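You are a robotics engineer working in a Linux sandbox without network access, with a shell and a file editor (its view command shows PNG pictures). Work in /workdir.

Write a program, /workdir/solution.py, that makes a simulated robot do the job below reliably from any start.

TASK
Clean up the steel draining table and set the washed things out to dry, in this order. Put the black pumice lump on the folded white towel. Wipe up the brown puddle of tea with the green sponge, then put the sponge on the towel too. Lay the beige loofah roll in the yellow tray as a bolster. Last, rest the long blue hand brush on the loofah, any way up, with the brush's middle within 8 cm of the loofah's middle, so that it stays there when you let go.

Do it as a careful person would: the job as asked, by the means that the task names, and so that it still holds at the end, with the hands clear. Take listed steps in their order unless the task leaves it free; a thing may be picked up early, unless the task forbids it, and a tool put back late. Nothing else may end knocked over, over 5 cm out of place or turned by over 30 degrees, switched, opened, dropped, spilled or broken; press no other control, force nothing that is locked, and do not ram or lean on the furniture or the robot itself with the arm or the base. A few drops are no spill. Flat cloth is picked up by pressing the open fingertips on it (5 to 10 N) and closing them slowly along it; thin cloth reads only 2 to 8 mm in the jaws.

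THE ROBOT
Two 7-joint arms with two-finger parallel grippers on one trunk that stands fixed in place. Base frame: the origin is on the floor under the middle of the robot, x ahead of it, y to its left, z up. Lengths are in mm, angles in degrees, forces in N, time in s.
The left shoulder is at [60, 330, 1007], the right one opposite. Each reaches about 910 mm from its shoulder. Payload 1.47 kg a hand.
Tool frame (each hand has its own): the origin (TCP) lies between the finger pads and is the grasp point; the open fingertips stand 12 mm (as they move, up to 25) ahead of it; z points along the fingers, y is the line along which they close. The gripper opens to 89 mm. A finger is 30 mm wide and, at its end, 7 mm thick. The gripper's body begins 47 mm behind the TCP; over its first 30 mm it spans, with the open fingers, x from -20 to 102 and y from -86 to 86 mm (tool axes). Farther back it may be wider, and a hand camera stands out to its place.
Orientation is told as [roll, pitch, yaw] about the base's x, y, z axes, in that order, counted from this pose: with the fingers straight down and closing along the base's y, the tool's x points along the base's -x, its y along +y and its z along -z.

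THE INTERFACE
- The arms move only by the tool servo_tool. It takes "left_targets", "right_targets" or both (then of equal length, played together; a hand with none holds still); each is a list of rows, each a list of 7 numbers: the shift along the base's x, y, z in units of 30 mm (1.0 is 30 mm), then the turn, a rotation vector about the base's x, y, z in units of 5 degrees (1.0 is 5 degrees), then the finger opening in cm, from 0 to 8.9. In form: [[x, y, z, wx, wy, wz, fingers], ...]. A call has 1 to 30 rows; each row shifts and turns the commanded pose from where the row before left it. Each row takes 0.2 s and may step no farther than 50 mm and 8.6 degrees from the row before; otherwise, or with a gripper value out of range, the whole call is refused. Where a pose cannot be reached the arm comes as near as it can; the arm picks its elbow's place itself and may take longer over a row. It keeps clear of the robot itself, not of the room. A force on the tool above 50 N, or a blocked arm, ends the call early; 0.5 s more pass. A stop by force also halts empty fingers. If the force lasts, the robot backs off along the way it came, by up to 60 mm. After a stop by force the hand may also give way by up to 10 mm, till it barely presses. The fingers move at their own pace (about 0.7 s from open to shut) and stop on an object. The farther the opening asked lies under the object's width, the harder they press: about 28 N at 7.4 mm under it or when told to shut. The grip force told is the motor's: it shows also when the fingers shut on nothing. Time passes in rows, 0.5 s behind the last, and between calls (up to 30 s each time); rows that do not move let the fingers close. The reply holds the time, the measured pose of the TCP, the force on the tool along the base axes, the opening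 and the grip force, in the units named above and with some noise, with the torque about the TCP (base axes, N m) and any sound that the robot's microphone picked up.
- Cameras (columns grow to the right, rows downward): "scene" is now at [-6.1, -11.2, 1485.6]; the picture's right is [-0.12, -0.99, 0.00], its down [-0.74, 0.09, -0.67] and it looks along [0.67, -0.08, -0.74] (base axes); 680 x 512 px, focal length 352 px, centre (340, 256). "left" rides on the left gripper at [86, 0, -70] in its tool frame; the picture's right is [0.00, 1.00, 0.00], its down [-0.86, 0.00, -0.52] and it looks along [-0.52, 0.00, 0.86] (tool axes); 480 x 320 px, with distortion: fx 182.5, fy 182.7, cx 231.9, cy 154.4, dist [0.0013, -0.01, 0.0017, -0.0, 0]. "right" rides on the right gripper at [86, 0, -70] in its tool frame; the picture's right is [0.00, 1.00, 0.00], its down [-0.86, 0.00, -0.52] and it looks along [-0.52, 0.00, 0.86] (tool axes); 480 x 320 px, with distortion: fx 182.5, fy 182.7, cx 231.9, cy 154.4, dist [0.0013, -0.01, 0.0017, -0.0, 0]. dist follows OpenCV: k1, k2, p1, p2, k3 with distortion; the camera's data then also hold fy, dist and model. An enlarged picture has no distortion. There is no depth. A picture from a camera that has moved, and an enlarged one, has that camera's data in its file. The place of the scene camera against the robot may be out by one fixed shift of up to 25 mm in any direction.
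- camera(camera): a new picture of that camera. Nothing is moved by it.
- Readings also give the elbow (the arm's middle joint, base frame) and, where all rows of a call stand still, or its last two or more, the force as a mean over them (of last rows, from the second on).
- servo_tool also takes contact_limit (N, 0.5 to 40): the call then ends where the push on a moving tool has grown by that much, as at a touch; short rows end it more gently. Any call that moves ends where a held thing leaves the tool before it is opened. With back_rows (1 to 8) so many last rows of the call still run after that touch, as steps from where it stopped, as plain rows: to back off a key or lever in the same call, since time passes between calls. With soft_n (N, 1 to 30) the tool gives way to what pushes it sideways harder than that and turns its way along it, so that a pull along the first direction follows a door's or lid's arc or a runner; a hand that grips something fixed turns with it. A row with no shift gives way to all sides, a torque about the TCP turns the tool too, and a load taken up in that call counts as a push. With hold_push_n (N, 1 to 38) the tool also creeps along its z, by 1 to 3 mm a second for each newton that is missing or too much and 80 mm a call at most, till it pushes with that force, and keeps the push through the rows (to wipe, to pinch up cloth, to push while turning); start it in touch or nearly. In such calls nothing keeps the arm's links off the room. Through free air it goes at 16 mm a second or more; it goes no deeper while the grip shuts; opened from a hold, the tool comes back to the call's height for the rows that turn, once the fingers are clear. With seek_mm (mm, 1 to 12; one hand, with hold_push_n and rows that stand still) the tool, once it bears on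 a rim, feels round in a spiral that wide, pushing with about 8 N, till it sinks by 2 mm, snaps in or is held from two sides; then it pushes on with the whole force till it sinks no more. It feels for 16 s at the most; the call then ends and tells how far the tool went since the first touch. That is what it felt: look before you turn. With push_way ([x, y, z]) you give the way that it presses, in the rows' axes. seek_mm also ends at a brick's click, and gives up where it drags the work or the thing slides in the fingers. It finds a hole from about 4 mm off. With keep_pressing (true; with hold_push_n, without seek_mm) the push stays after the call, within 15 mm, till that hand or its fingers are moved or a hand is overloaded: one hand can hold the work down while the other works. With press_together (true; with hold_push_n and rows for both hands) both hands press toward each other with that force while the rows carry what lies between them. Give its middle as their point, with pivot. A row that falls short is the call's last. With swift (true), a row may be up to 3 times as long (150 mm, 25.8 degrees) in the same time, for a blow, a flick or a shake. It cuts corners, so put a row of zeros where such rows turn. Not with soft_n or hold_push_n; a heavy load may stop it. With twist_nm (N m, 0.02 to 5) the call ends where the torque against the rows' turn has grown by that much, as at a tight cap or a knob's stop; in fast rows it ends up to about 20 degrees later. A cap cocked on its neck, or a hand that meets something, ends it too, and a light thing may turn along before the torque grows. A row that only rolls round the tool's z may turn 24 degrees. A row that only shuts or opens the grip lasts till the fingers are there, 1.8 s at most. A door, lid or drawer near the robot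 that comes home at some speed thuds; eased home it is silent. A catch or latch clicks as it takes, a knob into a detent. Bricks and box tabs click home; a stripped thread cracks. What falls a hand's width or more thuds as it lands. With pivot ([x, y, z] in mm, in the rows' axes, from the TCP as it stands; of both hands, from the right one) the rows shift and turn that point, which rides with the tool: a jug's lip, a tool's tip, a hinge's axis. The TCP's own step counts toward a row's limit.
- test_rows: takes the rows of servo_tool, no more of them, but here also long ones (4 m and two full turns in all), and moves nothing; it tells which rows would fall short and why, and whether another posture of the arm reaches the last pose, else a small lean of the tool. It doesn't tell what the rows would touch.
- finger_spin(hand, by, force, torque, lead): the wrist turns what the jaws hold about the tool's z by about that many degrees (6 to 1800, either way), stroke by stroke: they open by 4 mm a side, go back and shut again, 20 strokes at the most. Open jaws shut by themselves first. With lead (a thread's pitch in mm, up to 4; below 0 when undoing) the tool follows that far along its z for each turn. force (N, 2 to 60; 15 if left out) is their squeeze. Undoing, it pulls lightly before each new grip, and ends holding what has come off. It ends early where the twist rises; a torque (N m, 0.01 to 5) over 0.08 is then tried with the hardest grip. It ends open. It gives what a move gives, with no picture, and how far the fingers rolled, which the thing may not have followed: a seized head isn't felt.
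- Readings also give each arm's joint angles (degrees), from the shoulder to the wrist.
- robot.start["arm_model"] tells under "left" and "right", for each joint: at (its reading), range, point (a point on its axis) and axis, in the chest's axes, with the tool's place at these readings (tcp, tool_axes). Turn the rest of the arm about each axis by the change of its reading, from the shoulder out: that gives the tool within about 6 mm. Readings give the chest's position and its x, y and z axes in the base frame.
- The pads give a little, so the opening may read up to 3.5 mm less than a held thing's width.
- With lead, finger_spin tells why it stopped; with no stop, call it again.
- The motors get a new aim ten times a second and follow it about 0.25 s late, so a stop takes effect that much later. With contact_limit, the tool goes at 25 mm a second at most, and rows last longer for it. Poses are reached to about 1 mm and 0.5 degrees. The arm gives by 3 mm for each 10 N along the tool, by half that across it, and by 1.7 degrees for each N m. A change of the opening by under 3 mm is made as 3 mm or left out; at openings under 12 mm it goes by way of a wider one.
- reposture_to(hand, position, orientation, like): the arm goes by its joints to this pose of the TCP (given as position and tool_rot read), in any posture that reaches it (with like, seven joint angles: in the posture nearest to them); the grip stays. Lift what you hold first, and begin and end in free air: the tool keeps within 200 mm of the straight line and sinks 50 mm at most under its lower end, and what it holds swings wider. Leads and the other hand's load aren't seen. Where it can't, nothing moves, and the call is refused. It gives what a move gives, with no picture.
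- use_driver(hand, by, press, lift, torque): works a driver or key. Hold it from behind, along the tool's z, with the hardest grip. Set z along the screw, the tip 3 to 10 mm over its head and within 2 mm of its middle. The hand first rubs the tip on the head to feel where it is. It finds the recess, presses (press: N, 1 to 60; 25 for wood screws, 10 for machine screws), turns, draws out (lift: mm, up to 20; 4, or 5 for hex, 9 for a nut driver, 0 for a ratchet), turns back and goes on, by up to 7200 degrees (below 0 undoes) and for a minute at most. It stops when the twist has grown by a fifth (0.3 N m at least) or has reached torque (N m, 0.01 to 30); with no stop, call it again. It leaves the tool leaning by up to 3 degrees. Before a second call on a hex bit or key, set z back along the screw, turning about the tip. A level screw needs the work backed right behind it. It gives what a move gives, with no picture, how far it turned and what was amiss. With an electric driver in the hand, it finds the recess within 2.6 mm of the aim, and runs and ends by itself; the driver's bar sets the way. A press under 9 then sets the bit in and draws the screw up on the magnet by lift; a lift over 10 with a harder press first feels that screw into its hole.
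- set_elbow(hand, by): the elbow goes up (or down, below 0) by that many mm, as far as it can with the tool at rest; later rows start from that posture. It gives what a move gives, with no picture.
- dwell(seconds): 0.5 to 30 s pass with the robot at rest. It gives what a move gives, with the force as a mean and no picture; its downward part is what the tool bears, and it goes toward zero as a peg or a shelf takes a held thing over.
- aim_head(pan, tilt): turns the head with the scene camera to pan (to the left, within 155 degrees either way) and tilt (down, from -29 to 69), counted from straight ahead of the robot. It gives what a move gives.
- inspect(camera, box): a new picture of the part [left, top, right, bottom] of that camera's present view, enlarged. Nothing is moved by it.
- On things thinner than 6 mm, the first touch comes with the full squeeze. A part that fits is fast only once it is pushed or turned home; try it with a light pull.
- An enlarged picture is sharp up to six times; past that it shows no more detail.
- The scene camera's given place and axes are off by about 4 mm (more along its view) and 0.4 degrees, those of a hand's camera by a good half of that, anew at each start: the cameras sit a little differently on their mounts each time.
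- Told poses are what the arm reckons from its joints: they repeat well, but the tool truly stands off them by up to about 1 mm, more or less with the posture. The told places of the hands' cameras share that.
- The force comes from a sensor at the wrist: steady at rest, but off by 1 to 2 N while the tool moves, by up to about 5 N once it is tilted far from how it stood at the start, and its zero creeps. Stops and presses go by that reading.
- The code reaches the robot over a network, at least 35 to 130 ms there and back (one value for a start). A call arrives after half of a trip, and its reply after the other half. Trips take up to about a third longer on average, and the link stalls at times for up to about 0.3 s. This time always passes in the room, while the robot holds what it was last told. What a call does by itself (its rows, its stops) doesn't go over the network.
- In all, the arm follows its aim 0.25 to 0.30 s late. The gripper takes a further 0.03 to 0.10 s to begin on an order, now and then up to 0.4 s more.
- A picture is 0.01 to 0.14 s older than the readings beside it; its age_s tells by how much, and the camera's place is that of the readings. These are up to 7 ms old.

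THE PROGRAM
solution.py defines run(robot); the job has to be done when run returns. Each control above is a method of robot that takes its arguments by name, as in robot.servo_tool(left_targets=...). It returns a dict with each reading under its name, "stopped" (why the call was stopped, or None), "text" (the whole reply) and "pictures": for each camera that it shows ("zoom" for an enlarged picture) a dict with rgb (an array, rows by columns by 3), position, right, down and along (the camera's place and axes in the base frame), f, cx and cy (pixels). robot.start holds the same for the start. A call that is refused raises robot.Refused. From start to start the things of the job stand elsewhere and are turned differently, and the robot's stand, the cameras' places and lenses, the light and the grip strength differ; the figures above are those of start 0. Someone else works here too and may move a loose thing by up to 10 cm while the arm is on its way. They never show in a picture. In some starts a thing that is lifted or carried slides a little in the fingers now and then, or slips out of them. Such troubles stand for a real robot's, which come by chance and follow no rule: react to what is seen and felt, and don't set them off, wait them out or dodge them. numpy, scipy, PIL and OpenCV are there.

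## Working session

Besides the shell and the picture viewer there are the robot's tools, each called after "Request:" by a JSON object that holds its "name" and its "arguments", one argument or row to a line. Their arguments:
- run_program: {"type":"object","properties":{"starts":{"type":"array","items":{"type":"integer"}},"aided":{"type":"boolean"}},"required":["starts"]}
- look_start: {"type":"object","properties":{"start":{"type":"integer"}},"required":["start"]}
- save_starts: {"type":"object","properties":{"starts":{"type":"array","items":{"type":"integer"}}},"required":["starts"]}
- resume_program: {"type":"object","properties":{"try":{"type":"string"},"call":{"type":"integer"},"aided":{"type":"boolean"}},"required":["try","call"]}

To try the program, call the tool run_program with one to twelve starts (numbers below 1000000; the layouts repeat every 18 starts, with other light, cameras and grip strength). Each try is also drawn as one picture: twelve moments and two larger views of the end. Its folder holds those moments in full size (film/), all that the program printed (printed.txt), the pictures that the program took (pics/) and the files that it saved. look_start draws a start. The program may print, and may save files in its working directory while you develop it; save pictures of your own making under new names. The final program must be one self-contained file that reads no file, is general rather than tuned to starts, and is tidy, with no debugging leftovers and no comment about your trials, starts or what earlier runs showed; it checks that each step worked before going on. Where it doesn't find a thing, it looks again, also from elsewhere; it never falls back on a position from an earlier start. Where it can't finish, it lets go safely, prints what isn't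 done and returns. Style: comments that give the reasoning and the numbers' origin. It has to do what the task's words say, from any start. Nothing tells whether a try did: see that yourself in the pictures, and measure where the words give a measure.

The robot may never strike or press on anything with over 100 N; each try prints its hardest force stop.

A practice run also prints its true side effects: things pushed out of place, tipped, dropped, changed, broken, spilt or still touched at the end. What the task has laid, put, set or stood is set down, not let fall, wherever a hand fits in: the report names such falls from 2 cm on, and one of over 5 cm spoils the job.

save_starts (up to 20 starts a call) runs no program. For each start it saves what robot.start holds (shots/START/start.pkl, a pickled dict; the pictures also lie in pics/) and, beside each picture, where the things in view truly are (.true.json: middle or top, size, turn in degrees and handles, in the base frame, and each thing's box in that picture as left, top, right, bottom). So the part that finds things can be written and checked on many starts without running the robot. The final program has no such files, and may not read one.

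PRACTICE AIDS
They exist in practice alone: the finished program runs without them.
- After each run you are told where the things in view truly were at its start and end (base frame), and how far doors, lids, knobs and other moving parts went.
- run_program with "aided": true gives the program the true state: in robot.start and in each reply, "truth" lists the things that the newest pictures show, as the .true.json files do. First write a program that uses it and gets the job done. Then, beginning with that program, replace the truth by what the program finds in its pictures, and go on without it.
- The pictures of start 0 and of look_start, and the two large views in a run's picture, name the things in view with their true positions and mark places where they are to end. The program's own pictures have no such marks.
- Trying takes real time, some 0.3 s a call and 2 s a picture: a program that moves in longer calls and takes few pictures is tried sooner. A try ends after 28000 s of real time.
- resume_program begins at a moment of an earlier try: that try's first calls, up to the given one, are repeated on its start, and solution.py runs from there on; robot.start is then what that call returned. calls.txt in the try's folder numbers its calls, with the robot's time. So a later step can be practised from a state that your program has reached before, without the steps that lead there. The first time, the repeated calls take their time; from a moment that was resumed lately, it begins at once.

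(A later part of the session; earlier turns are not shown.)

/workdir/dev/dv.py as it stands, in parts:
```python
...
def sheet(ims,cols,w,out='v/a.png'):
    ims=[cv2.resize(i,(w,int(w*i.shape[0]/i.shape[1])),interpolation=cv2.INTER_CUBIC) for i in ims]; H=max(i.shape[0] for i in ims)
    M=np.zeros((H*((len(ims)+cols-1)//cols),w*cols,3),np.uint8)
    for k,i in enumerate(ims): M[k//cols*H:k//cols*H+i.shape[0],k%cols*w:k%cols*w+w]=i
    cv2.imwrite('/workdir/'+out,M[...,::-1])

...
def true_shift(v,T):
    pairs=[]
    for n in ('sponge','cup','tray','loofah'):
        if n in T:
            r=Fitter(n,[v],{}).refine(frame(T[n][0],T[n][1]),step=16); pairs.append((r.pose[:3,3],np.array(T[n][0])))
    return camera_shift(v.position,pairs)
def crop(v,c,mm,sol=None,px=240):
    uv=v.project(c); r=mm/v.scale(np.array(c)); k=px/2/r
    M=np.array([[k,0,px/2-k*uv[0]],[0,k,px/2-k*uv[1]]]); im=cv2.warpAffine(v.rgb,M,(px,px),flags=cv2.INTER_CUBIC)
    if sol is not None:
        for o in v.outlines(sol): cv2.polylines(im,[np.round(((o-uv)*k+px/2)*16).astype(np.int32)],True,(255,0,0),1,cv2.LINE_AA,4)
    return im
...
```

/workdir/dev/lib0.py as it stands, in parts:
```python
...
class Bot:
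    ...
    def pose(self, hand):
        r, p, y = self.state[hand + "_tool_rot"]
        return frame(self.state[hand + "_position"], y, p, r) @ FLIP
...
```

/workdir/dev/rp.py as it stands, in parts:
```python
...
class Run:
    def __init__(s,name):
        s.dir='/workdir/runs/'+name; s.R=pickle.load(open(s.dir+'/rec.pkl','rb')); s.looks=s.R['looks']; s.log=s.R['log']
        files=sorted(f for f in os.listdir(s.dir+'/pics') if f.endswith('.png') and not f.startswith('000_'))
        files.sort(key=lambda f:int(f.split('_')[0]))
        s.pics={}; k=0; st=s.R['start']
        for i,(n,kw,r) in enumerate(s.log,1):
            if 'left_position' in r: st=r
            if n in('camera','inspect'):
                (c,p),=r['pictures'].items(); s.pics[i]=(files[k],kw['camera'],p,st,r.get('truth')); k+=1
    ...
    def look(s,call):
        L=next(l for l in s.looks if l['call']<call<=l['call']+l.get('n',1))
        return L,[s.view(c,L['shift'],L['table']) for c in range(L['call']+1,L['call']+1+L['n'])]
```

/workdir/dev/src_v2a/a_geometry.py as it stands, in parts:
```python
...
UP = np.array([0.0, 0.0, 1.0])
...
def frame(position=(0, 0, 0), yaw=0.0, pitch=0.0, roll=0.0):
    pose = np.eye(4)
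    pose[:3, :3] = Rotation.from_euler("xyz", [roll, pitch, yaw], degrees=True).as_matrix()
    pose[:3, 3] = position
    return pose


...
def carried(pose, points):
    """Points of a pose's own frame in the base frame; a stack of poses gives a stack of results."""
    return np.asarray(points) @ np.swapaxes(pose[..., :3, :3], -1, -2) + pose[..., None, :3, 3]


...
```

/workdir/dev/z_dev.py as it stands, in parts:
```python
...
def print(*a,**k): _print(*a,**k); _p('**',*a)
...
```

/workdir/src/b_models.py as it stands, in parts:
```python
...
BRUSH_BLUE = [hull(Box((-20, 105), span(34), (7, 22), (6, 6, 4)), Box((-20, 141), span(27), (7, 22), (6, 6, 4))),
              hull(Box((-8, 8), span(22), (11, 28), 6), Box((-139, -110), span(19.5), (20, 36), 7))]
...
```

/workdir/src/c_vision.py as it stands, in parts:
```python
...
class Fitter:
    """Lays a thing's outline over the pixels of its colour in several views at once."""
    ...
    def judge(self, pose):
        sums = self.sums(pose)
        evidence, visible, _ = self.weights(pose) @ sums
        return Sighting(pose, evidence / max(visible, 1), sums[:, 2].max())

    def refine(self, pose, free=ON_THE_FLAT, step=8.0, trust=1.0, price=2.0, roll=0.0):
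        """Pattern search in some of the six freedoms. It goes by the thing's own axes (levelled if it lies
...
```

Request:
{"name": "run_program", "arguments": {
  "starts": [73,75,81,83,87,88,74,86,72,77,85,82],
  "aided": true
}}

```text
start 73: the program ran to its end; ended at 278 s after 127 calls; force stops 0; side effects: none; picture: runs/044_start73/film.png
truly, at the start (base frame, mm): pumice lump middle [438.0, 420.0, 874.0], turned -67.0 degrees; folded hand towel middle [570.0, -200.0, 887.0], turned 180.0 degrees; sponge middle [500.0, -20.0, 876.0]; loofah middle [638.0, 357.0, 891.0], turned 65.0 degrees; pocket finds tray inside top [689.0, 123.0, 864.0], turned -96.0 degrees; hand brush middle [852.0, -144.0, 899.0], turned -116.0 degrees; dosing cup middle [516.0, 350.0, 888.0], turned 180.0 degrees
truly, at the end (base frame, mm): pumice lump middle [518.0, -205.0, 929.0], turned 141.0 degrees; folded hand towel middle [570.0, -200.0, 887.0], turned 180.0 degrees; sponge middle [616.0, -208.0, 931.0]; loofah middle [689.0, 122.0, 895.0], turned -88.0 degrees; pocket finds tray inside top [689.0, 123.0, 864.0], turned -96.0 degrees; hand brush middle [690.0, 91.0, 954.0], turned 92.0 degrees; dosing cup middle [516.0, 350.0, 888.0], turned 180.0 degrees
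truly, parts that move: sensor soap dispenser pump rod slides from 0 (shut) to 13 (open) mm: -0 at the start, -0 to -0 on the way, -0 at the end; sensor soap dispenser power button slides from 0 (shut) to 3 (open) mm: -0 at the start, -0 to -0 on the way, -0 at the end; cold tap turns from 0 (shut) to 85 (open) degrees: -0 at the start, -0 to -0 on the way, -0 at the end; fuse box cover turns from 0 (shut) to 110 (open) degrees: 0 at the start, 0 to 0 on the way, 0 at the end
All done.
cpu 44 s, sim 278 s, 127 calls

start 75: the program ran to its end; ended at 656 s after 297 calls; force stops 0; side effects: none; picture: runs/044_start75/film.png
truly, at the start (base frame, mm): pumice lump middle [479.0, 217.0, 874.0], turned -128.0 degrees; folded hand towel middle [789.0, -249.0, 887.0], turned -109.0 degrees; sponge middle [500.0, -70.0, 876.0]; loofah middle [683.0, 186.0, 891.0], turned -1.0 degrees; pocket finds tray inside top [663.0, 52.0, 864.0], turned 5.0 degrees; hand brush middle [824.0, -70.0, 899.0], turned 180.0 degrees; dosing cup middle [559.0, 300.0, 888.0], turned 180.0 degrees; pocket finds tray middle [663.0, 52.0, 880.0], turned 5.0 degrees
truly, at the end (base frame, mm): pumice lump middle [792.0, -296.0, 929.0], turned 175.0 degrees; folded hand towel middle [789.0, -249.0, 887.0], turned -109.0 degrees; sponge middle [814.0, -202.0, 931.0]; loofah middle [654.0, 55.0, 895.0], turned 3.0 degrees; hand brush middle [698.0, 60.0, 951.0], turned -176.0 degrees; dosing cup middle [559.0, 300.0, 888.0], turned 180.0 degrees
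truly, parts that move: sensor soap dispenser pump rod slides from 0 (shut) to 13 (open) mm: -0 at the start, -0 to -0 on the way, -0 at the end; sensor soap dispenser power button slides from 0 (shut) to 3 (open) mm: -0 at the start, -0 to -0 on the way, -0 at the end; tap spout turns from 0 (shut) to 60 (open) degrees: 0 at the start, 0 to 0 on the way, 0 at the end
Trying again: no way was found to move the brush.
All done.
cpu 136 s, sim 656 s, 297 calls

start 81: the program ran to its end; ended at 311 s after 146 calls; force stops 0; side effects: none; picture: runs/044_start81/film.png
truly, at the start (base frame, mm): pumice lump middle [547.0, 166.0, 874.0], turned -37.0 degrees; folded hand towel middle [643.0, -270.0, 887.0], turned -164.0 degrees; sponge middle [500.0, -70.0, 876.0]; loofah middle [699.0, 258.0, 891.0], turned -73.0 degrees; pocket finds tray inside top [709.0, 50.0, 864.0], turned 180.0 degrees; hand brush middle [814.0, -70.0, 899.0], turned 180.0 degrees; dosing cup middle [549.0, 300.0, 888.0], turned 180.0 degrees
truly, at the end (base frame, mm): pumice lump middle [684.0, -260.0, 929.0], turned 4.0 degrees; folded hand towel middle [643.0, -270.0, 887.0], turned -164.0 degrees; sponge middle [591.0, -287.0, 931.0]; loofah middle [703.0, 49.0, 895.0], turned 0.0 degrees; hand brush middle [747.0, 50.0, 951.0], turned -179.0 degrees; dosing cup middle [549.0, 300.0, 888.0], turned 180.0 degrees
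truly, parts that move: sensor soap dispenser pump rod slides from 0 (shut) to 13 (open) mm: -0 at the start, -0 to -0 on the way, -0 at the end; sensor soap dispenser power button slides from 0 (shut) to 3 (open) mm: -0 at the start, -0 to -0 on the way, -0 at the end; cold tap turns from 0 (shut) to 85 (open) degrees: -0 at the start, -0 to -0 on the way, -0 at the end
All done.
cpu 55 s, sim 310 s, 146 calls

start 83: the program ran to its end; ended at 260 s after 123 calls; force stops 0; side effects: none; picture: runs/044_start83/film.png
truly, at the start (base frame, mm): pumice lump middle [479.0, 115.0, 874.0], turned 56.0 degrees; folded hand towel middle [645.0, -307.0, 887.0], turned 166.0 degrees; sponge middle [500.0, -120.0, 876.0]; loofah middle [646.0, 272.0, 891.0], turned 85.0 degrees; pocket finds tray inside top [667.0, 55.0, 864.0], turned -167.0 degrees; hand brush middle [820.0, -120.0, 899.0], turned 180.0 degrees; dosing cup middle [555.0, 250.0, 888.0], turned 180.0 degrees
truly, at the end (base frame, mm): pumice lump middle [597.0, -299.0, 929.0], turned -4.0 degrees; folded hand towel middle [645.0, -307.0, 887.0], turned 166.0 degrees; sponge middle [687.0, -324.0, 931.0]; loofah middle [665.0, 53.0, 895.0], turned -166.0 degrees; hand brush middle [695.0, 59.0, 954.0], turned -167.0 degrees; dosing cup middle [555.0, 250.0, 888.0], turned 180.0 degrees
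truly, parts that move: sensor soap dispenser pump rod slides from 0 (shut) to 13 (open) mm: -0 at the start, -0 to -0 on the way, -0 at the end; sensor soap dispenser power button slides from 0 (shut) to 3 (open) mm: -0 at the start, -0 to -0 on the way, -0 at the end; cold tap turns from 0 (shut) to 85 (open) degrees: -0 at the start, -0 to -0 on the way, -0 at the end; tap spout turns from 0 (shut) to 60 (open) degrees: 0 at the start, 0 to 0 on the way, 0 at the end
All done.
cpu 41 s, sim 260 s, 123 calls

start 87: the program ran to its end; ended at 254 s after 123 calls; force stops 0; side effects: none; picture: runs/044_start87/film.png
truly, at the start (base frame, mm): pumice lump middle [462.0, 276.0, 874.0], turned -136.0 degrees; folded hand towel middle [716.0, -231.0, 887.0], turned 177.0 degrees; sponge middle [500.0, -70.0, 876.0]; loofah middle [696.0, 230.0, 891.0], turned 180.0 degrees; pocket finds tray inside top [705.0, 112.0, 864.0], turned 179.0 degrees; hand brush middle [807.0, -70.0, 899.0], turned 180.0 degrees; dosing cup middle [542.0, 300.0, 888.0], turned 180.0 degrees; pocket finds tray middle [705.0, 112.0, 880.0], turned 179.0 degrees
truly, at the end (base frame, mm): pumice lump middle [664.0, -238.0, 929.0], turned -169.0 degrees; folded hand towel middle [716.0, -231.0, 887.0], turned 177.0 degrees; sponge middle [757.0, -247.0, 931.0]; loofah middle [704.0, 107.0, 895.0], turned 177.0 degrees; hand brush middle [732.0, 107.0, 954.0], turned 178.0 degrees; dosing cup middle [542.0, 300.0, 888.0], turned 180.0 degrees
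truly, parts that move: sensor soap dispenser pump rod slides from 0 (shut) to 13 (open) mm: -0 at the start, -0 to -0 on the way, -0 at the end; sensor soap dispenser power button slides from 0 (shut) to 3 (open) mm: -0 at the start, -0 to -0 on the way, -0 at the end
All done.
cpu 42 s, sim 254 s, 123 calls

start 88: the program ran to its end; ended at 402 s after 188 calls; force stops 0; side effects: none; picture: runs/044_start88/film.png
truly, at the start (base frame, mm): pumice lump middle [516.0, 121.0, 874.0], turned -173.0 degrees; folded hand towel middle [702.0, -298.0, 887.0], turned -180.0 degrees; sponge middle [550.0, -120.0, 876.0]; loofah middle [762.0, 180.0, 891.0], turned 180.0 degrees; pocket finds tray inside top [721.0, 12.0, 864.0], turned -178.0 degrees; hand brush middle [873.0, -120.0, 899.0], turned 180.0 degrees; dosing cup middle [608.0, 250.0, 888.0], turned 180.0 degrees
truly, at the end (base frame, mm): pumice lump middle [657.0, -295.0, 929.0], turned 175.0 degrees; folded hand towel middle [702.0, -298.0, 887.0], turned -180.0 degrees; sponge middle [750.0, -301.0, 931.0]; loofah middle [711.0, 16.0, 895.0], turned 180.0 degrees; hand brush middle [745.0, 19.0, 954.0], turned -180.0 degrees; dosing cup middle [608.0, 250.0, 888.0], turned 180.0 degrees
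truly, parts that move: sensor soap dispenser pump rod slides from 0 (shut) to 13 (open) mm: -0 at the start, -0 to -0 on the way, -0 at the end; sensor soap dispenser power button slides from 0 (shut) to 3 (open) mm: -0 at the start, -0 to -0 on the way, -0 at the end; cold tap turns from 0 (shut) to 85 (open) degrees: -0 at the start, -0 to -0 on the way, -0 at the end
All done.
cpu 75 s, sim 402 s, 188 calls

start 74: the program ran to its end; ended at 305 s after 140 calls; force stops 0; side effects: none; picture: runs/044_start74/film.png
truly, at the start (base frame, mm): pumice lump middle [560.0, 173.0, 874.0], turned 102.0 degrees; folded hand towel middle [741.0, -306.0, 887.0], turned -21.0 degrees; sponge middle [500.0, -120.0, 876.0]; loofah middle [685.0, 183.0, 891.0], turned 175.0 degrees; pocket finds tray inside top [713.0, 18.0, 864.0], turned -5.0 degrees; hand brush middle [788.0, -129.0, 899.0], turned 1.0 degrees; dosing cup middle [563.0, 250.0, 888.0], turned 180.0 degrees
truly, at the end (base frame, mm): pumice lump middle [707.0, -290.0, 929.0], turned -177.0 degrees; folded hand towel middle [741.0, -306.0, 887.0], turned -21.0 degrees; sponge middle [795.0, -321.0, 931.0]; loofah middle [714.0, 18.0, 895.0], turned 174.0 degrees; hand brush middle [694.0, 21.0, 954.0], turned -6.0 degrees; dosing cup middle [563.0, 250.0, 888.0], turned 180.0 degrees
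truly, parts that move: sensor soap dispenser pump rod slides from 0 (shut) to 13 (open) mm: -0 at the start, -0 to -0 on the way, -0 at the end; sensor soap dispenser power button slides from 0 (shut) to 3 (open) mm: -0 at the start, -0 to -0 on the way, -0 at the end
All done.
cpu 49 s, sim 305 s, 140 calls

start 86: the program ran to its end; ended at 268 s after 125 calls; force stops 0; side effects: none; picture: runs/044_start86/film.png
truly, at the start (base frame, mm): pumice lump middle [470.0, 243.0, 874.0], turned -74.0 degrees; folded hand towel middle [714.0, -242.0, 887.0], turned 1.0 degrees; sponge middle [500.0, -70.0, 876.0]; loofah middle [711.0, 230.0, 891.0], turned 180.0 degrees; pocket finds tray inside top [701.0, 80.0, 864.0], turned -90.0 degrees; hand brush middle [777.0, -93.0, 899.0], turned -9.0 degrees; dosing cup middle [557.0, 300.0, 888.0], turned 180.0 degrees; pocket finds tray middle [701.0, 80.0, 880.0], turned -90.0 degrees
truly, at the end (base frame, mm): pumice lump middle [661.0, -239.0, 929.0], turned -175.0 degrees; folded hand towel middle [714.0, -242.0, 887.0], turned 1.0 degrees; sponge middle [758.0, -238.0, 931.0]; loofah middle [700.0, 77.0, 895.0], turned 97.0 degrees; pocket finds tray inside top [703.0, 83.0, 864.0], turned -90.0 degrees; hand brush middle [695.0, 111.0, 952.0], turned -82.0 degrees; dosing cup middle [557.0, 300.0, 888.0], turned 180.0 degrees
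truly, parts that move: sensor soap dispenser pump rod slides from 0 (shut) to 13 (open) mm: -0 at the start, -0 to -0 on the way, -0 at the end; sensor soap dispenser power button slides from 0 (shut) to 3 (open) mm: -0 at the start, -0 to -0 on the way, -0 at the end
All done.
cpu 48 s, sim 268 s, 125 calls

start 72: the program ran to its end; ended at 291 s after 142 calls; force stops 0; side effects: none; picture: runs/044_start72/film.png
truly, at the start (base frame, mm): pumice lump middle [646.0, 326.0, 874.0], turned 147.0 degrees; folded hand towel middle [666.0, -302.0, 887.0], turned -88.0 degrees; sponge middle [500.0, -120.0, 876.0]; loofah middle [719.0, 180.0, 891.0], turned 180.0 degrees; pocket finds tray inside top [735.0, 31.0, 864.0], turned -20.0 degrees; hand brush middle [830.0, -120.0, 899.0], turned 180.0 degrees
truly, at the end (base frame, mm): pumice lump middle [663.0, -347.0, 929.0], turned -179.0 degrees; folded hand towel middle [666.0, -302.0, 887.0], turned -88.0 degrees; sponge middle [667.0, -252.0, 931.0]; loofah middle [735.0, 27.0, 895.0], turned 161.0 degrees; hand brush middle [765.0, 17.0, 954.0], turned 161.0 degrees; dosing cup middle [565.0, 250.0, 888.0], turned 180.0 degrees
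truly, parts that move: sensor soap dispenser power button slides from 0 (shut) to 3 (open) mm: -0 at the start, -0 to -0 on the way, -0 at the end; sensor soap dispenser pump rod slides from 0 (shut) to 13 (open) mm: -0 at the start, -0 to -0 on the way, -0 at the end; cold tap turns from 0 (shut) to 85 (open) degrees: -0 at the start, -0 to -0 on the way, -0 at the end; tap spout turns from 0 (shut) to 60 (open) degrees: 0 at the start, 0 to 0 on the way, 0 at the end
All done.
cpu 48 s, sim 291 s, 142 calls

start 77: the program ran to its end; ended at 302 s after 142 calls; force stops 0; side effects: none; picture: runs/044_start77/film.png
truly, at the start (base frame, mm): pumice lump middle [560.0, 232.0, 874.0], turned -18.0 degrees; folded hand towel middle [611.0, -250.0, 887.0], turned 180.0 degrees; sponge middle [500.0, -70.0, 876.0]; loofah middle [711.0, 230.0, 891.0], turned 180.0 degrees; pocket finds tray inside top [736.0, 67.0, 864.0], turned 1.0 degrees; hand brush middle [831.0, -101.0, 899.0], turned -172.0 degrees; dosing cup middle [557.0, 300.0, 888.0], turned 180.0 degrees
truly, at the end (base frame, mm): pumice lump middle [560.0, -248.0, 929.0], turned -5.0 degrees; folded hand towel middle [611.0, -250.0, 887.0], turned 180.0 degrees; sponge middle [659.0, -254.0, 931.0]; loofah middle [736.0, 65.0, 895.0], turned 179.0 degrees; hand brush middle [766.0, 66.0, 954.0], turned 180.0 degrees; dosing cup middle [557.0, 300.0, 888.0], turned 180.0 degrees
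truly, parts that move: sensor soap dispenser power button slides from 0 (shut) to 3 (open) mm: -0 at the start, -0 to -0 on the way, -0 at the end; sensor soap dispenser pump rod slides from 0 (shut) to 13 (open) mm: -0 at the start, -0 to -0 on the way, -0 at the end
All done.
cpu 46 s, sim 302 s, 142 calls

start 85: the program ran to its end; ended at 303 s after 143 calls; force stops 0; side effects: none; picture: runs/044_start85/film.png
truly, at the start (base frame, mm): pumice lump middle [444.0, 289.0, 874.0], turned -61.0 degrees; folded hand towel middle [570.0, -250.0, 887.0], turned 180.0 degrees; sponge middle [500.0, -70.0, 876.0]; loofah middle [664.0, 321.0, 891.0], turned 77.0 degrees; pocket finds tray inside top [660.0, 80.0, 864.0], turned -90.0 degrees; hand brush middle [781.0, -70.0, 899.0], turned 180.0 degrees; dosing cup middle [516.0, 300.0, 888.0], turned 180.0 degrees; pocket finds tray middle [660.0, 80.0, 880.0], turned -90.0 degrees
truly, at the end (base frame, mm): pumice lump middle [616.0, -256.0, 929.0], turned -169.0 degrees; folded hand towel middle [570.0, -250.0, 887.0], turned 180.0 degrees; sponge middle [520.0, -253.0, 931.0]; loofah middle [660.0, 84.0, 895.0], turned -90.0 degrees; pocket finds tray inside top [660.0, 80.0, 864.0], turned -90.0 degrees; hand brush middle [661.0, 51.0, 954.0], turned 91.0 degrees; dosing cup middle [516.0, 300.0, 888.0], turned 180.0 degrees
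truly, parts that move: sensor soap dispenser pump rod slides from 0 (shut) to 13 (open) mm: -0 at the start, -0 to -0 on the way, -0 at the end; sensor soap dispenser power button slides from 0 (shut) to 3 (open) mm: -0 at the start, -0 to -0 on the way, -0 at the end; cold tap turns from 0 (shut) to 85 (open) degrees: -0 at the start, -0 to -0 on the way, -0 at the end
All done.
cpu 50 s, sim 303 s, 143 calls

start 82: the program ran to its end; ended at 443 s after 183 calls; force stops 0; side effects: none; picture: runs/044_start82/film.png
truly, at the start (base frame, mm): pumice lump middle [569.0, -54.0, 874.0], turned 132.0 degrees; folded hand towel middle [243.0, -549.0, 887.0], turned -130.0 degrees; sponge middle [340.0, -368.0, 876.0]; loofah middle [713.0, -245.0, 891.0], turned 11.0 degrees; pocket finds tray inside top [538.0, -354.0, 864.0], turned -141.0 degrees; hand brush middle [497.0, -713.0, 899.0], turned 90.0 degrees; pocket finds tray middle [538.0, -354.0, 880.0], turned -141.0 degrees; dosing cup middle [640.0, -145.0, 888.0], turned 135.0 degrees
truly, at the end (base frame, mm): pumice lump middle [289.0, -542.0, 929.0], turned -44.0 degrees; folded hand towel middle [243.0, -549.0, 887.0], turned -130.0 degrees; sponge middle [211.0, -478.0, 931.0]; loofah middle [540.0, -352.0, 895.0], turned 38.0 degrees; pocket finds tray inside top [538.0, -354.0, 864.0], turned -141.0 degrees; hand brush middle [516.0, -372.0, 954.0], turned 39.0 degrees
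truly, parts that move: sensor soap dispenser power button slides from 0 (shut) to 3 (open) mm: -0 at the start, -0 to -0 on the way, -0 at the end; sensor soap dispenser pump rod slides from 0 (shut) to 13 (open) mm: -0 at the start, -0 to -0 on the way, -0 at the end; cold tap turns from 0 (shut) to 85 (open) degrees: -0 at the start, -0 to -0 on the way, -0 at the end
All done.
cpu 94 s, sim 443 s, 183 calls
```

```bash
cd /workdir; grep -H -E "ridge|slid|EXAM|UNFOLD|PRESS|STOP" runs/044_*/trace.txt | sed 's/runs.044_start//; s/.trace.txt//' ; sed -n '/route loofah/,$p' runs/044_start75/trace.txt | cut -c1-210 | grep -v fingers
```

```text
72:[119 242.8]   slid 0.0 mm 6.7 deg
72:[127 259.6]   ridge along -1.9 lateral -1.4 yaw -0.2
73:[110 243.3]   ridge along -0.7 lateral -0.4 yaw -0.1
73:[115 253.7]   ridge along -0.7 lateral -0.4 yaw -0.1
74:[125 274.2]   ridge along -2.7 lateral 0.7 yaw -0.1
74:[130 282.1]   slid 0.0 mm 3.3 deg
75:[112 233.2]   ridge along 0.6 lateral 0.5 yaw 0.3
75:[165 351.2]   EXAMINE loofah
75:[180 386.8]   ridge along 1.1 lateral 1.5 yaw -0.1
75:[184 394.6]   slid 0.0 mm 17.6 deg
75:[194 416.1]   EXAMINE brush
75:[214 462.4]   EXAMINE brush
75:[263 577.4]   EXAMINE loofah
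75:[278 614.3]   ridge along 1.0 lateral 0.5 yaw 1.0
77:[127 269.4]   ridge along -5.6 lateral -0.4 yaw 0.4
81:[107 228.0]   ridge along 4.1 lateral -0.3 yaw 0.6
81:[112 235.3]   slid 0.0 mm 11.8 deg
81:[119 250.8]   EXAMINE brush
82:[170 416.6]   ridge along -0.0 lateral -0.1 yaw 0.4
83:[107 228.8]   ridge along -3.3 lateral 0.9 yaw -0.7
85:[129 271.7]   ridge along 2.7 lateral 0.2 yaw 0.6
86:[109 235.2]   ridge along 5.1 lateral 1.0 yaw 1.5
87:[108 224.3]   ridge along -1.6 lateral -1.4 yaw 0.6
88:[101 214.6]   slid 0.0 mm 10.4 deg
88:[110 234.0]   ridge along -12.4 lateral -0.7 yaw 0.0
88:[122 257.8]   EXAMINE brush
88:[162 344.3]   EXAMINE loofah
88:[175 375.7]   ridge along -1.2 lateral -2.6 yaw 0.4
[ 63 132.2] route loofah 0.9 L[x-2 w61 lean12 st523 tw10 b91] tray L[x-2 w61 lean12 st556 tw32 b92] (663,54,894)
[ 68 144.8]   see 2 spo cup bru tra soa dis? tow?(12,1,0|2) loo pum
[ 73 156.9] route loofah 0.2 L[x-2 w61 lean12 st527 tw13 b91] tray L[x-2 w61 lean12 st556 tw30 b92] (664,53,894)
[ 76 159.2]   see 2 spo cup bru tra soa? dis? tow?(12,1,0|2) loo#(1,-1,0|0) pum
[ 79 167.7]   touch gap 0.1
[ 83 172.6]   see 2 spo cup bru tra soa? dis? tow?(12,1,0|2) loo->[663, 52, 895] pum
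[ 83 172.6] route brush 7.5 R[x97 w36 lean32 st536 tw-26 b73] meet(684,66,1105)-164 R[x97 w36 lean90 st425 tw-13 b60] L[x51 w36 lean90 st412 tw14 b57]
[ 89 187.9]   see 2 spo cup bru tra soa(-0,1,0|-5) dis tow?(12,1,0|2) loo pum
[ 94 200.0] route brush 4.0 R[x97 w36 lean32 st534 tw-26 b73] meet(684,66,1105)-164 R[x97 w36 lean90 st425 tw-13 b60] L[x51 w36 lean90 st412 tw14 b57]
[103 215.5]   see 1 spo? cup bru#(-1,0,2|0) tra soa?(-0,1,0|-5) dis? tow?(12,1,0|2) loo pum?
[112 233.2] route brush 0.1 L[x51 w36 lean90 st413 tw14 b57] loofah L[x51 w36 lean17 st537 tw31 b93] (696,54,954)
[112 233.2]   ridge along 0.6 lateral 0.5 yaw 0.3
[118 241.3]   see 2 spo cup bru#(-2,-1,2|0) tra soa?(-0,1,0|-5) dis? tow?(12,1,0|2) loo pum
[121 249.6]   touch gap 0.8
[125 255.8]   see 2 spo cup bru(6,1,3|0)->[702, 56, 951] tra soa?(-0,1,0|-5) dis? tow?(12,1,0|2) loo? pum
[128 264.1]   see 1 spo cup bru(34,5,-21|1) tra soa(-10,-15,0|-86) dis tow?(12,1,0|2) loo? pum
[129 264.1]   see 1 spo cup bru(34,5,-21|1) tra soa(-10,-15,0|-86) dis tow?(12,1,0|2) loo? pum
[132 270.7]   see 2 spo cup bru tra soa?(-10,-15,0|-86) dis tow?(12,1,0|2) loo? pum
[136 281.6]   see 2 spo cup bru tra soa?(-10,-15,0|-86) dis tow?(12,1,0|2) loo? pum
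[140 291.5]   see 2 spo cup bru tra soa?(-10,-15,0|-86) dis tow?(12,1,0|2) loo? pum
[144 302.4]   see 2 spo cup bru tra soa?(-10,-15,0|-86) dis tow?(12,1,0|2) loo? pum
[148 316.5]   see 2 spo cup bru tra soa?(-10,-15,0|-86) dis? tow?(12,1,0|2) loo? pum
[158 338.7]   see 2 spo? cup? bru#(-0,1,4|-0) tra? soa?(-10,-15,0|-86) dis? tow?(12,1,0|2) loo? pum
[161 345.7]   touch gap 3.4
[165 351.2]   see 2 spo? cup bru->[517, -256, 890] tra soa?(-10,-15,0|-86) dis? tow?(12,1,0|2) loo pum?
[165 351.2]   EXAMINE loofah
[171 363.0]   see 3 spo cup bru tra soa?(-10,-15,0|-86) dis? tow?(12,1,0|2) loo pum
[171 363.0] route brush 0.9 L[x53 w36 lean25 st566 tw-48 b84] loofah L[x53 w36 lean27 st499 tw32 b84] (696,55,954)
[175 374.4]   see 2 spo? cup bru tra soa?(-10,-15,0|-86) dis? tow?(12,1,0|2) loo pum?
[180 386.8] route brush 0.0 L[x53 w36 lean25 st566 tw-48 b84] loofah L[x53 w36 lean27 st499 tw32 b84] (696,55,954)
[180 386.8]   ridge along 1.1 lateral 1.5 yaw -0.1
[184 394.6]   slid 0.0 mm 17.6 deg
[184 394.6]   see 2 spo cup bru#(-6,-1,-17|0) tra soa?(-10,-15,0|-86) dis? tow?(12,1,0|2) loo pum
[186 400.5]   touch gap 16.9
[190 407.2]   see 2 spo cup bru?(-21,-1,4|-0)->[716, 56, 950] tra soa(1,0,0|-8) dis? tow?(12,1,0|2) loo?(10,-1,-0|-0)->[654, 55, 895] pum
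[194 416.1]   see 1 spo cup bru(37,4,-20|-1) tra soa(-14,-16,0|-88) dis tow?(12,1,0|2) loo?(10,-1,-0|-0) pum
[194 416.1]   EXAMINE brush
[200 426.6]   see 3 spo cup bru?(37,4,-20|-1) tra soa dis tow?(12,1,0|2) loo?(10,-1,-0|-0) pum
[203 435.5]   see 1 spo cup bru(37,4,-20|-1) tra soa? dis tow?(12,1,0|2) loo?(10,-1,-0|-0) pum
[206 441.1]   see 2 spo cup bru(37,4,-20|-1) tra soa? dis tow?(12,1,0|2) loo?(10,-1,-0|-0) pum
[210 452.0]   see 2 spo cup bru(-3,22,-20|-2) tra soa? dis tow?(12,1,0|2) loo?(10,-1,-0|-0) pum
[214 462.4]   see 2 spo cup bru(1,-16,-20|1) tra soa? dis tow?(12,1,0|2) loo(10,-1,-0|-0) pum
[214 462.4]   EXAMINE brush
[220 474.5]   see 3 spo cup bru tra soa dis tow?(12,1,0|2) loo?(10,-1,-0|-0) pum
[220 474.5] ** Trying again: no way was found to move the brush.
[222 474.5]   see 2 spo cup bru tra soa? dis? tow?(12,1,0|2) loo?(10,-1,-0|-0) pum
[226 488.4]   see 1 spo cup bru tra soa(-13,-16,0|-85) dis tow?(12,1,0|2) loo?(10,-1,-0|-0) pum
[229 494.8]   see 2 spo cup bru tra soa?(-13,-16,0|-85) dis tow?(12,1,0|2) loo?(10,-1,-0|-0) pum
[233 505.8]   see 2 spo cup bru tra soa?(-13,-16,0|-85) dis tow?(12,1,0|2) loo?(10,-1,-0|-0) pum
[237 515.8]   see 2 spo cup bru tra soa?(-13,-16,0|-85) dis tow?(12,1,0|2) loo?(10,-1,-0|-0) pum
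[241 526.4]   see 2 spo cup bru tra soa?(-13,-16,0|-85) dis tow?(12,1,0|2) loo?(10,-1,-0|-0) pum
[246 541.3]   see 2 spo cup bru tra soa?(-13,-16,0|-85) dis? tow?(12,1,0|2) loo?(10,-1,-0|-0) pum
[256 564.0]   see 2 spo? cup? bru#(0,3,3|1) tra? soa?(-13,-16,0|-85) dis? tow?(12,1,0|2) loo?(10,-1,-0|-0) pum?
[259 570.5]   touch gap 5.6
[263 577.4]   see 2 spo? cup bru->[517, -259, 890] tra soa?(-13,-16,0|-85) dis? tow?(12,1,0|2) loo(10,-1,-0|-0) pum?
[263 577.4]   EXAMINE loofah
[269 590.6]   see 3 spo cup bru tra soa?(-13,-16,0|-85) dis? tow?(12,1,0|2) loo pum
[269 590.6] route brush 0.9 L[x53 w36 lean25 st567 tw-48 b83] loofah L[x53 w36 lean27 st492 tw34 b85] (687,58,954)
[273 602.0]   see 2 spo? cup bru(5,5,0|-3) tra soa?(-13,-16,0|-85) dis? tow?(12,1,0|2) loo pum?
[278 614.3] route brush 0.0 L[x53 w36 lean25 st567 tw-48 b84] loofah L[x53 w36 lean27 st492 tw34 b85] (687,58,954)
[278 614.3]   ridge along 1.0 lateral 0.5 yaw 1.0
[282 622.0]   see 2 spo cup bru#(-5,-1,-0|0) tra soa?(-13,-16,0|-85) dis? tow?(12,1,0|2) loo pum
[285 629.5]   touch gap 0.6
[289 634.8]   see 2 spo cup bru->[698, 60, 951] tra soa?(-13,-16,0|-85) dis? tow?(12,1,0|2) loo? pum
[292 642.9]   see 1 spo cup bru? tra soa(-13,-16,0|-85) dis tow?(12,1,0|2) loo? pum
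[293 642.9]   see 1 spo cup bru? tra soa(-13,-16,0|-85) dis tow?(12,1,0|2) loo? pum
[296 649.6]   see 2 spo cup bru tra soa?(-13,-16,0|-85) dis tow?(12,1,0|2) loo? pum
[297 656.4] ** All done.
[297 656.4] ** cpu 136 s, sim 656 s, 297 calls
```

```bash
cd /workdir && sed -i "s/L=next(l for l in s.looks if l\['call'\]<call/L=next(l for l in s.looks if 'exam' not in l and l['call']<call/" dev/rp.py && sed -i "s/s.looks=s.R\['looks'\]/s.exams=[l for l in s.R['looks'] if 'exam' in l]; s.looks=[l for l in s.R['looks'] if 'exam' not in l]/" dev/rp.py && python3 dev/t27.py 044_start75:184 044_start81:112 044_start88:101 044_start72:119 044_start74:130;  sed -n '/route loofah/,$p' runs/044_start88/trace.txt | cut -c1-170 | grep -v fingers | head -24
```

```text
044_start75 184 before (np.float64(0.5353496128775203), np.float64(0.6385660070366793)) after (np.float64(0.6720834647321211), np.float64(0.6498420768957998)) w [3.59 0.69] err [-3.2 -0.8 -1.1] tilt 174.9 174
[[-27.72, 284.5, 0.47], [2842.49, 3554.0, 0.64]] [[7.12, 236.0, 0.55], [2270.09, 2540.0, 0.65]]
044_start81 112 before (np.float64(0.6341262757763368), np.float64(0.6208392193055461)) after (np.float64(0.5999992468339693), np.float64(0.5886287219805043)) w [3.9  0.74] err [-1.   1.   0.6] tilt 174.9 175
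[[88.98, 236.0, 0.53], [3449.17, 4934.0, 0.62]] [[-81.16, 211.5, 0.57], [3330.16, 3948.5, 0.59]]
044_start88 101 before (np.float64(-0.6588655728523666), np.float64(0.5597080407673714)) after (np.float64(0.7777131419869272), np.float64(0.542950713946507)) w [4.08] err [  6.9 -13.7   0.7] tilt 90.1 90
[[-588.7, 893.5, 0.56]] [[656.78, 844.5, 0.54]]
044_start72 119 before (np.float64(-0.5887394456408364), np.float64(0.5494604629212412)) after (np.float64(0.07292089128214815), np.float64(0.5030628392878448)) w [4.1] err [  8.1 -13.8  -0.2] tilt 89.9 90
[[-569.9, 968.0, 0.55]] [[68.44, 938.5, 0.5]]
044_start74 130 before (np.float64(0.3880513094617105), np.float64(0.7303812959612042)) after (np.float64(0.5146833142795342), np.float64(0.7417434899408402)) w [3.42 0.81] err [-3.   0.2 -0.7] tilt 175.1 175
[[464.32, 1333.0, 0.65], [449.46, 584.0, 0.73]] [[624.61, 1277.0, 0.67], [420.24, 550.0, 0.74]]
[ 60 128.9] route loofah 1.2 L[x6 w61 lean32 st525 tw16 b69] tray L[x6 w61 lean32 st552 tw35 b73] (721,13,894)
[ 65 141.2]   see 2 spo cup bru tra soa dis? tow loo pum
[ 70 153.4] route loofah 0.1 L[x6 w61 lean32 st525 tw16 b69] tray L[x6 w61 lean32 st550 tw32 b72] (722,15,894)
[ 73 156.0]   see 2 spo cup bru tra soa? dis? tow loo#(6,1,2|-0) pum
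[ 76 164.5]   touch gap 4.2
[ 80 169.7]   see 2 spo cup bru tra soa? dis? tow loo->[710, 15, 895] pum
[ 80 169.7] route brush 7.8 R[x97 w36 lean32 st566 tw-22 b71] meet(735,174,1105)-165 R[x97 w36 lean90 st512 tw-13 b50] L[x53 w36 lean90 st422 tw14 b58]
[ 87 185.5]   see 2 spo cup bru tra soa(-4,-3,0|-9) dis tow? loo pum
[ 92 198.1] route brush 4.5 R[x97 w36 lean32 st562 tw-21 b71] meet(735,174,1105)-165 R[x97 w36 lean90 st512 tw-13 b50] L[x53 w36 lean90 st422 tw14 b58]
[101 214.6]   slid 0.0 mm 10.4 deg
[101 214.6]   see 1 spo? cup bru#(-3,2,1|-1) tra soa?(-4,-3,0|-9) dis? tow? loo pum?
[110 234.0] route brush 0.3 L[x53 w36 lean90 st395 tw18 b45] loofah L[x53 w36 lean27 st563 tw30 b82] (754,16,954)
[110 234.0]   ridge along -12.4 lateral -0.7 yaw 0.0
[115 242.5]   see 2 spo cup bru#(-1,-0,2|-0) tra soa?(-4,-3,0|-9) dis? tow loo pum
[118 250.2]   touch gap 2.1
[122 257.8]   see 2 spo cup bru->[762, 15, 951] tra soa?(-4,-3,0|-9) dis? tow loo? pum
[122 257.8]   EXAMINE brush
[128 267.5]   see 3 spo cup? bru tra soa(-4,-3,0|-9) dis? tow loo? pum
[132 277.1]   see 1 spo cup bru? tra soa?(-4,-3,0|-9) dis tow loo? pum
[135 283.0]   see 2 spo cup bru tra soa?(-4,-3,0|-9) dis? tow loo? pum
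[140 295.6]   see 2 spo cup bru tra soa?(-4,-3,0|-9) dis tow loo? pum
[144 306.1]   see 2 spo cup? bru(0,6,4|1) tra soa?(-4,-3,0|-9) dis tow loo pum
[147 313.5]   see 2 spo cup bru tra soa?(-4,-3,0|-9) dis? tow loo? pum
[155 331.1]   see 2 spo cup bru#(-1,1,4|0) tra soa(-4,-3,0|-9) dis? tow loo pum
```

View /workdir/v/a.png

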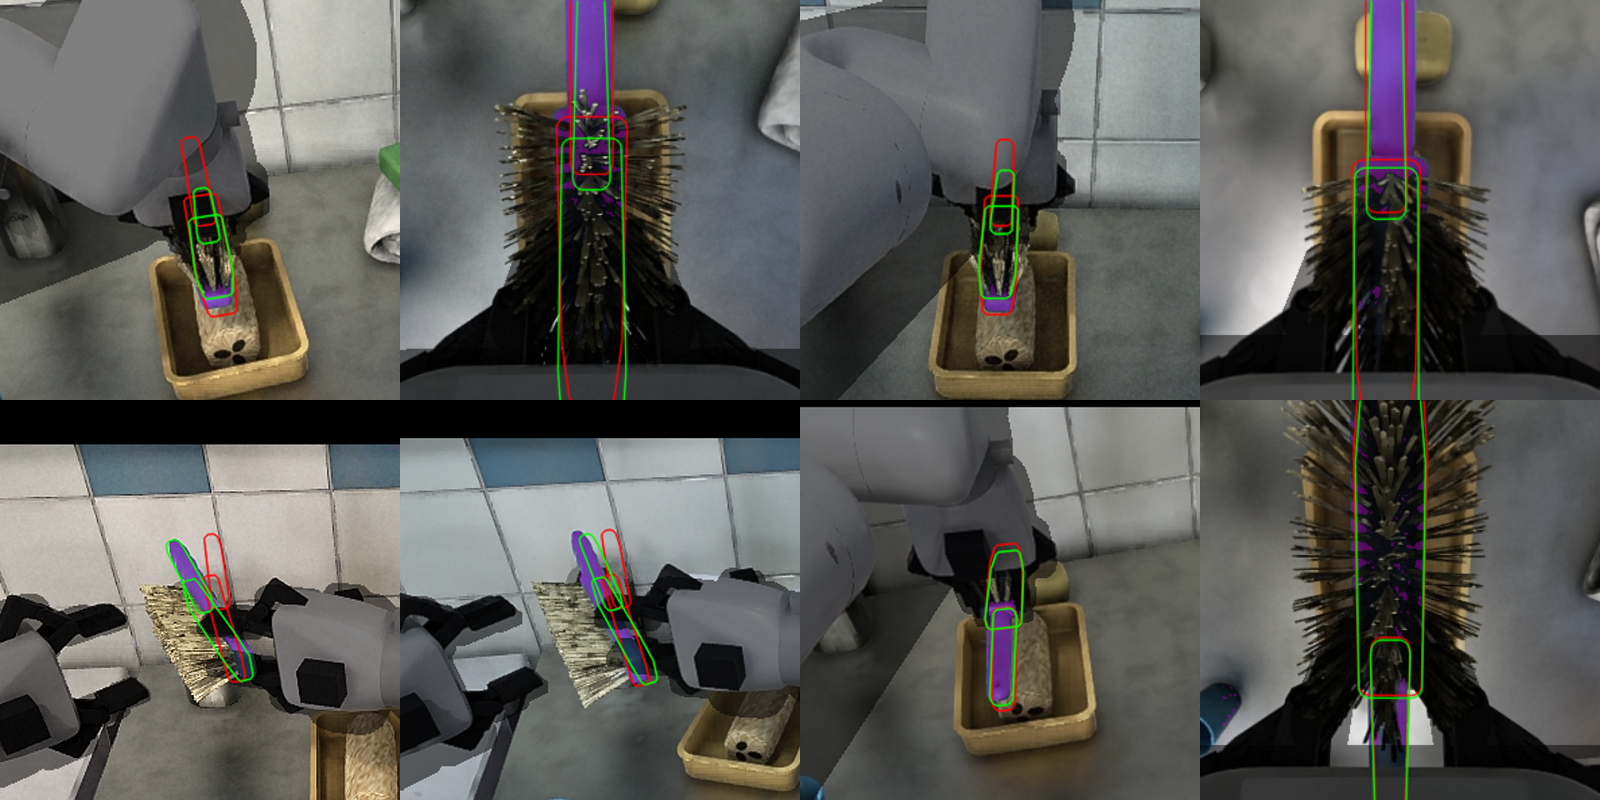

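```bash
cd /workdir && cat > dev/t31.py <<'EOF'
# brush on the loofah, last head view: model at the true pose
exec(open('/workdir/dev/rp.py').read())
ims=[]
for n in sys.argv[1:]:
    r=Run(n); L=[l for l in r.looks if l.get('n')==1][-1]; _,V=r.look(L['call']+1); v=V[0]; T=L['truth']['brush']
    P=frame(T[0],T[1],180-T[2],180); F=Fitter('brush',V,{}); 
    sh=true_shift(v,L['truth'])
    s=F.refine(P); print(n,T,'fit %.2f'%F.judge(P).fit,'refined %.2f'%s.fit,(s.pose-P)[:3,3].round(),'shift',L['shift'].round(),'rest',sh.round(),'loofah seen-true',(Fitter('tray',V,{'brush':P}).refine(L['after']['tray']).pose[:3,3]-L['truth']['tray'][0]).round())
    v.rgb=(255*(v.rgb/255)**0.6).astype(np.uint8)
    ims.append(crop(v,P[:3,3]-10*UP,130,[carried(P,p) for p in BRUSH_BLUE],px=400))
sheet(ims,4,400)
EOF
python3 dev/t31.py 044_start{75,81,83,87,88,72,74,85}
```

```text
044_start75 ([698.0, 60.0, 951.0], -176.0, 178) fit 0.22 refined 0.53 [10.  3.  0.] shift [-7. 18.  2.] rest [ 2. -1. -3.] loofah seen-true [0. 2. 0.]
044_start81 ([747.0, 50.0, 951.0], -179.0, 178) fit 0.55 refined 0.69 [ 5. -2.  0.] shift [ 1.  2. -4.] rest [ 5.  2. -5.] loofah seen-true [-29.  -2.   0.]
044_start83 ([695.0, 59.0, 954.0], -167.0, 174) fit 0.60 refined 0.88 [8. 4. 0.] shift [2. 0. 5.] rest [  6.  -2. -12.] loofah seen-true [-24.  -2.   0.]
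044_start87 ([732.0, 107.0, 954.0], 178.0, 174) fit 0.54 refined 0.75 [ 2. -3.  0.] shift [-1. -8.  2.] rest [ 4.  4. -5.] loofah seen-true [-28.  -4.   0.]
044_start88 ([745.0, 19.0, 954.0], -180.0, 174) fit 0.51 refined 0.68 [ 5. -0.  0.] shift [ -3.  -5. -11.] rest [-3. -0.  1.] loofah seen-true [1. 1. 0.]
044_start72 ([765.0, 17.0, 954.0], 161.0, 174) fit 0.51 refined 0.69 [7. 3. 0.] shift [ 5.  7. -1.] rest [ 3.  0. -7.] loofah seen-true [-23.   8.   0.]
044_start74 ([694.0, 21.0, 954.0], -6.0, 174) fit 0.49 refined 0.80 [13.  1.  0.] shift [-7. 10. -6.] rest [ 2. -0. -4.] loofah seen-true [-18.   3.   0.]
044_start85 ([661.0, 51.0, 954.0], 91.0, 175) fit 0.68 refined 0.93 [4. 2. 0.] shift [-10.  -8.  -3.] rest [ 2.  0. -5.] loofah seen-true [-40.   1.   0.]
```

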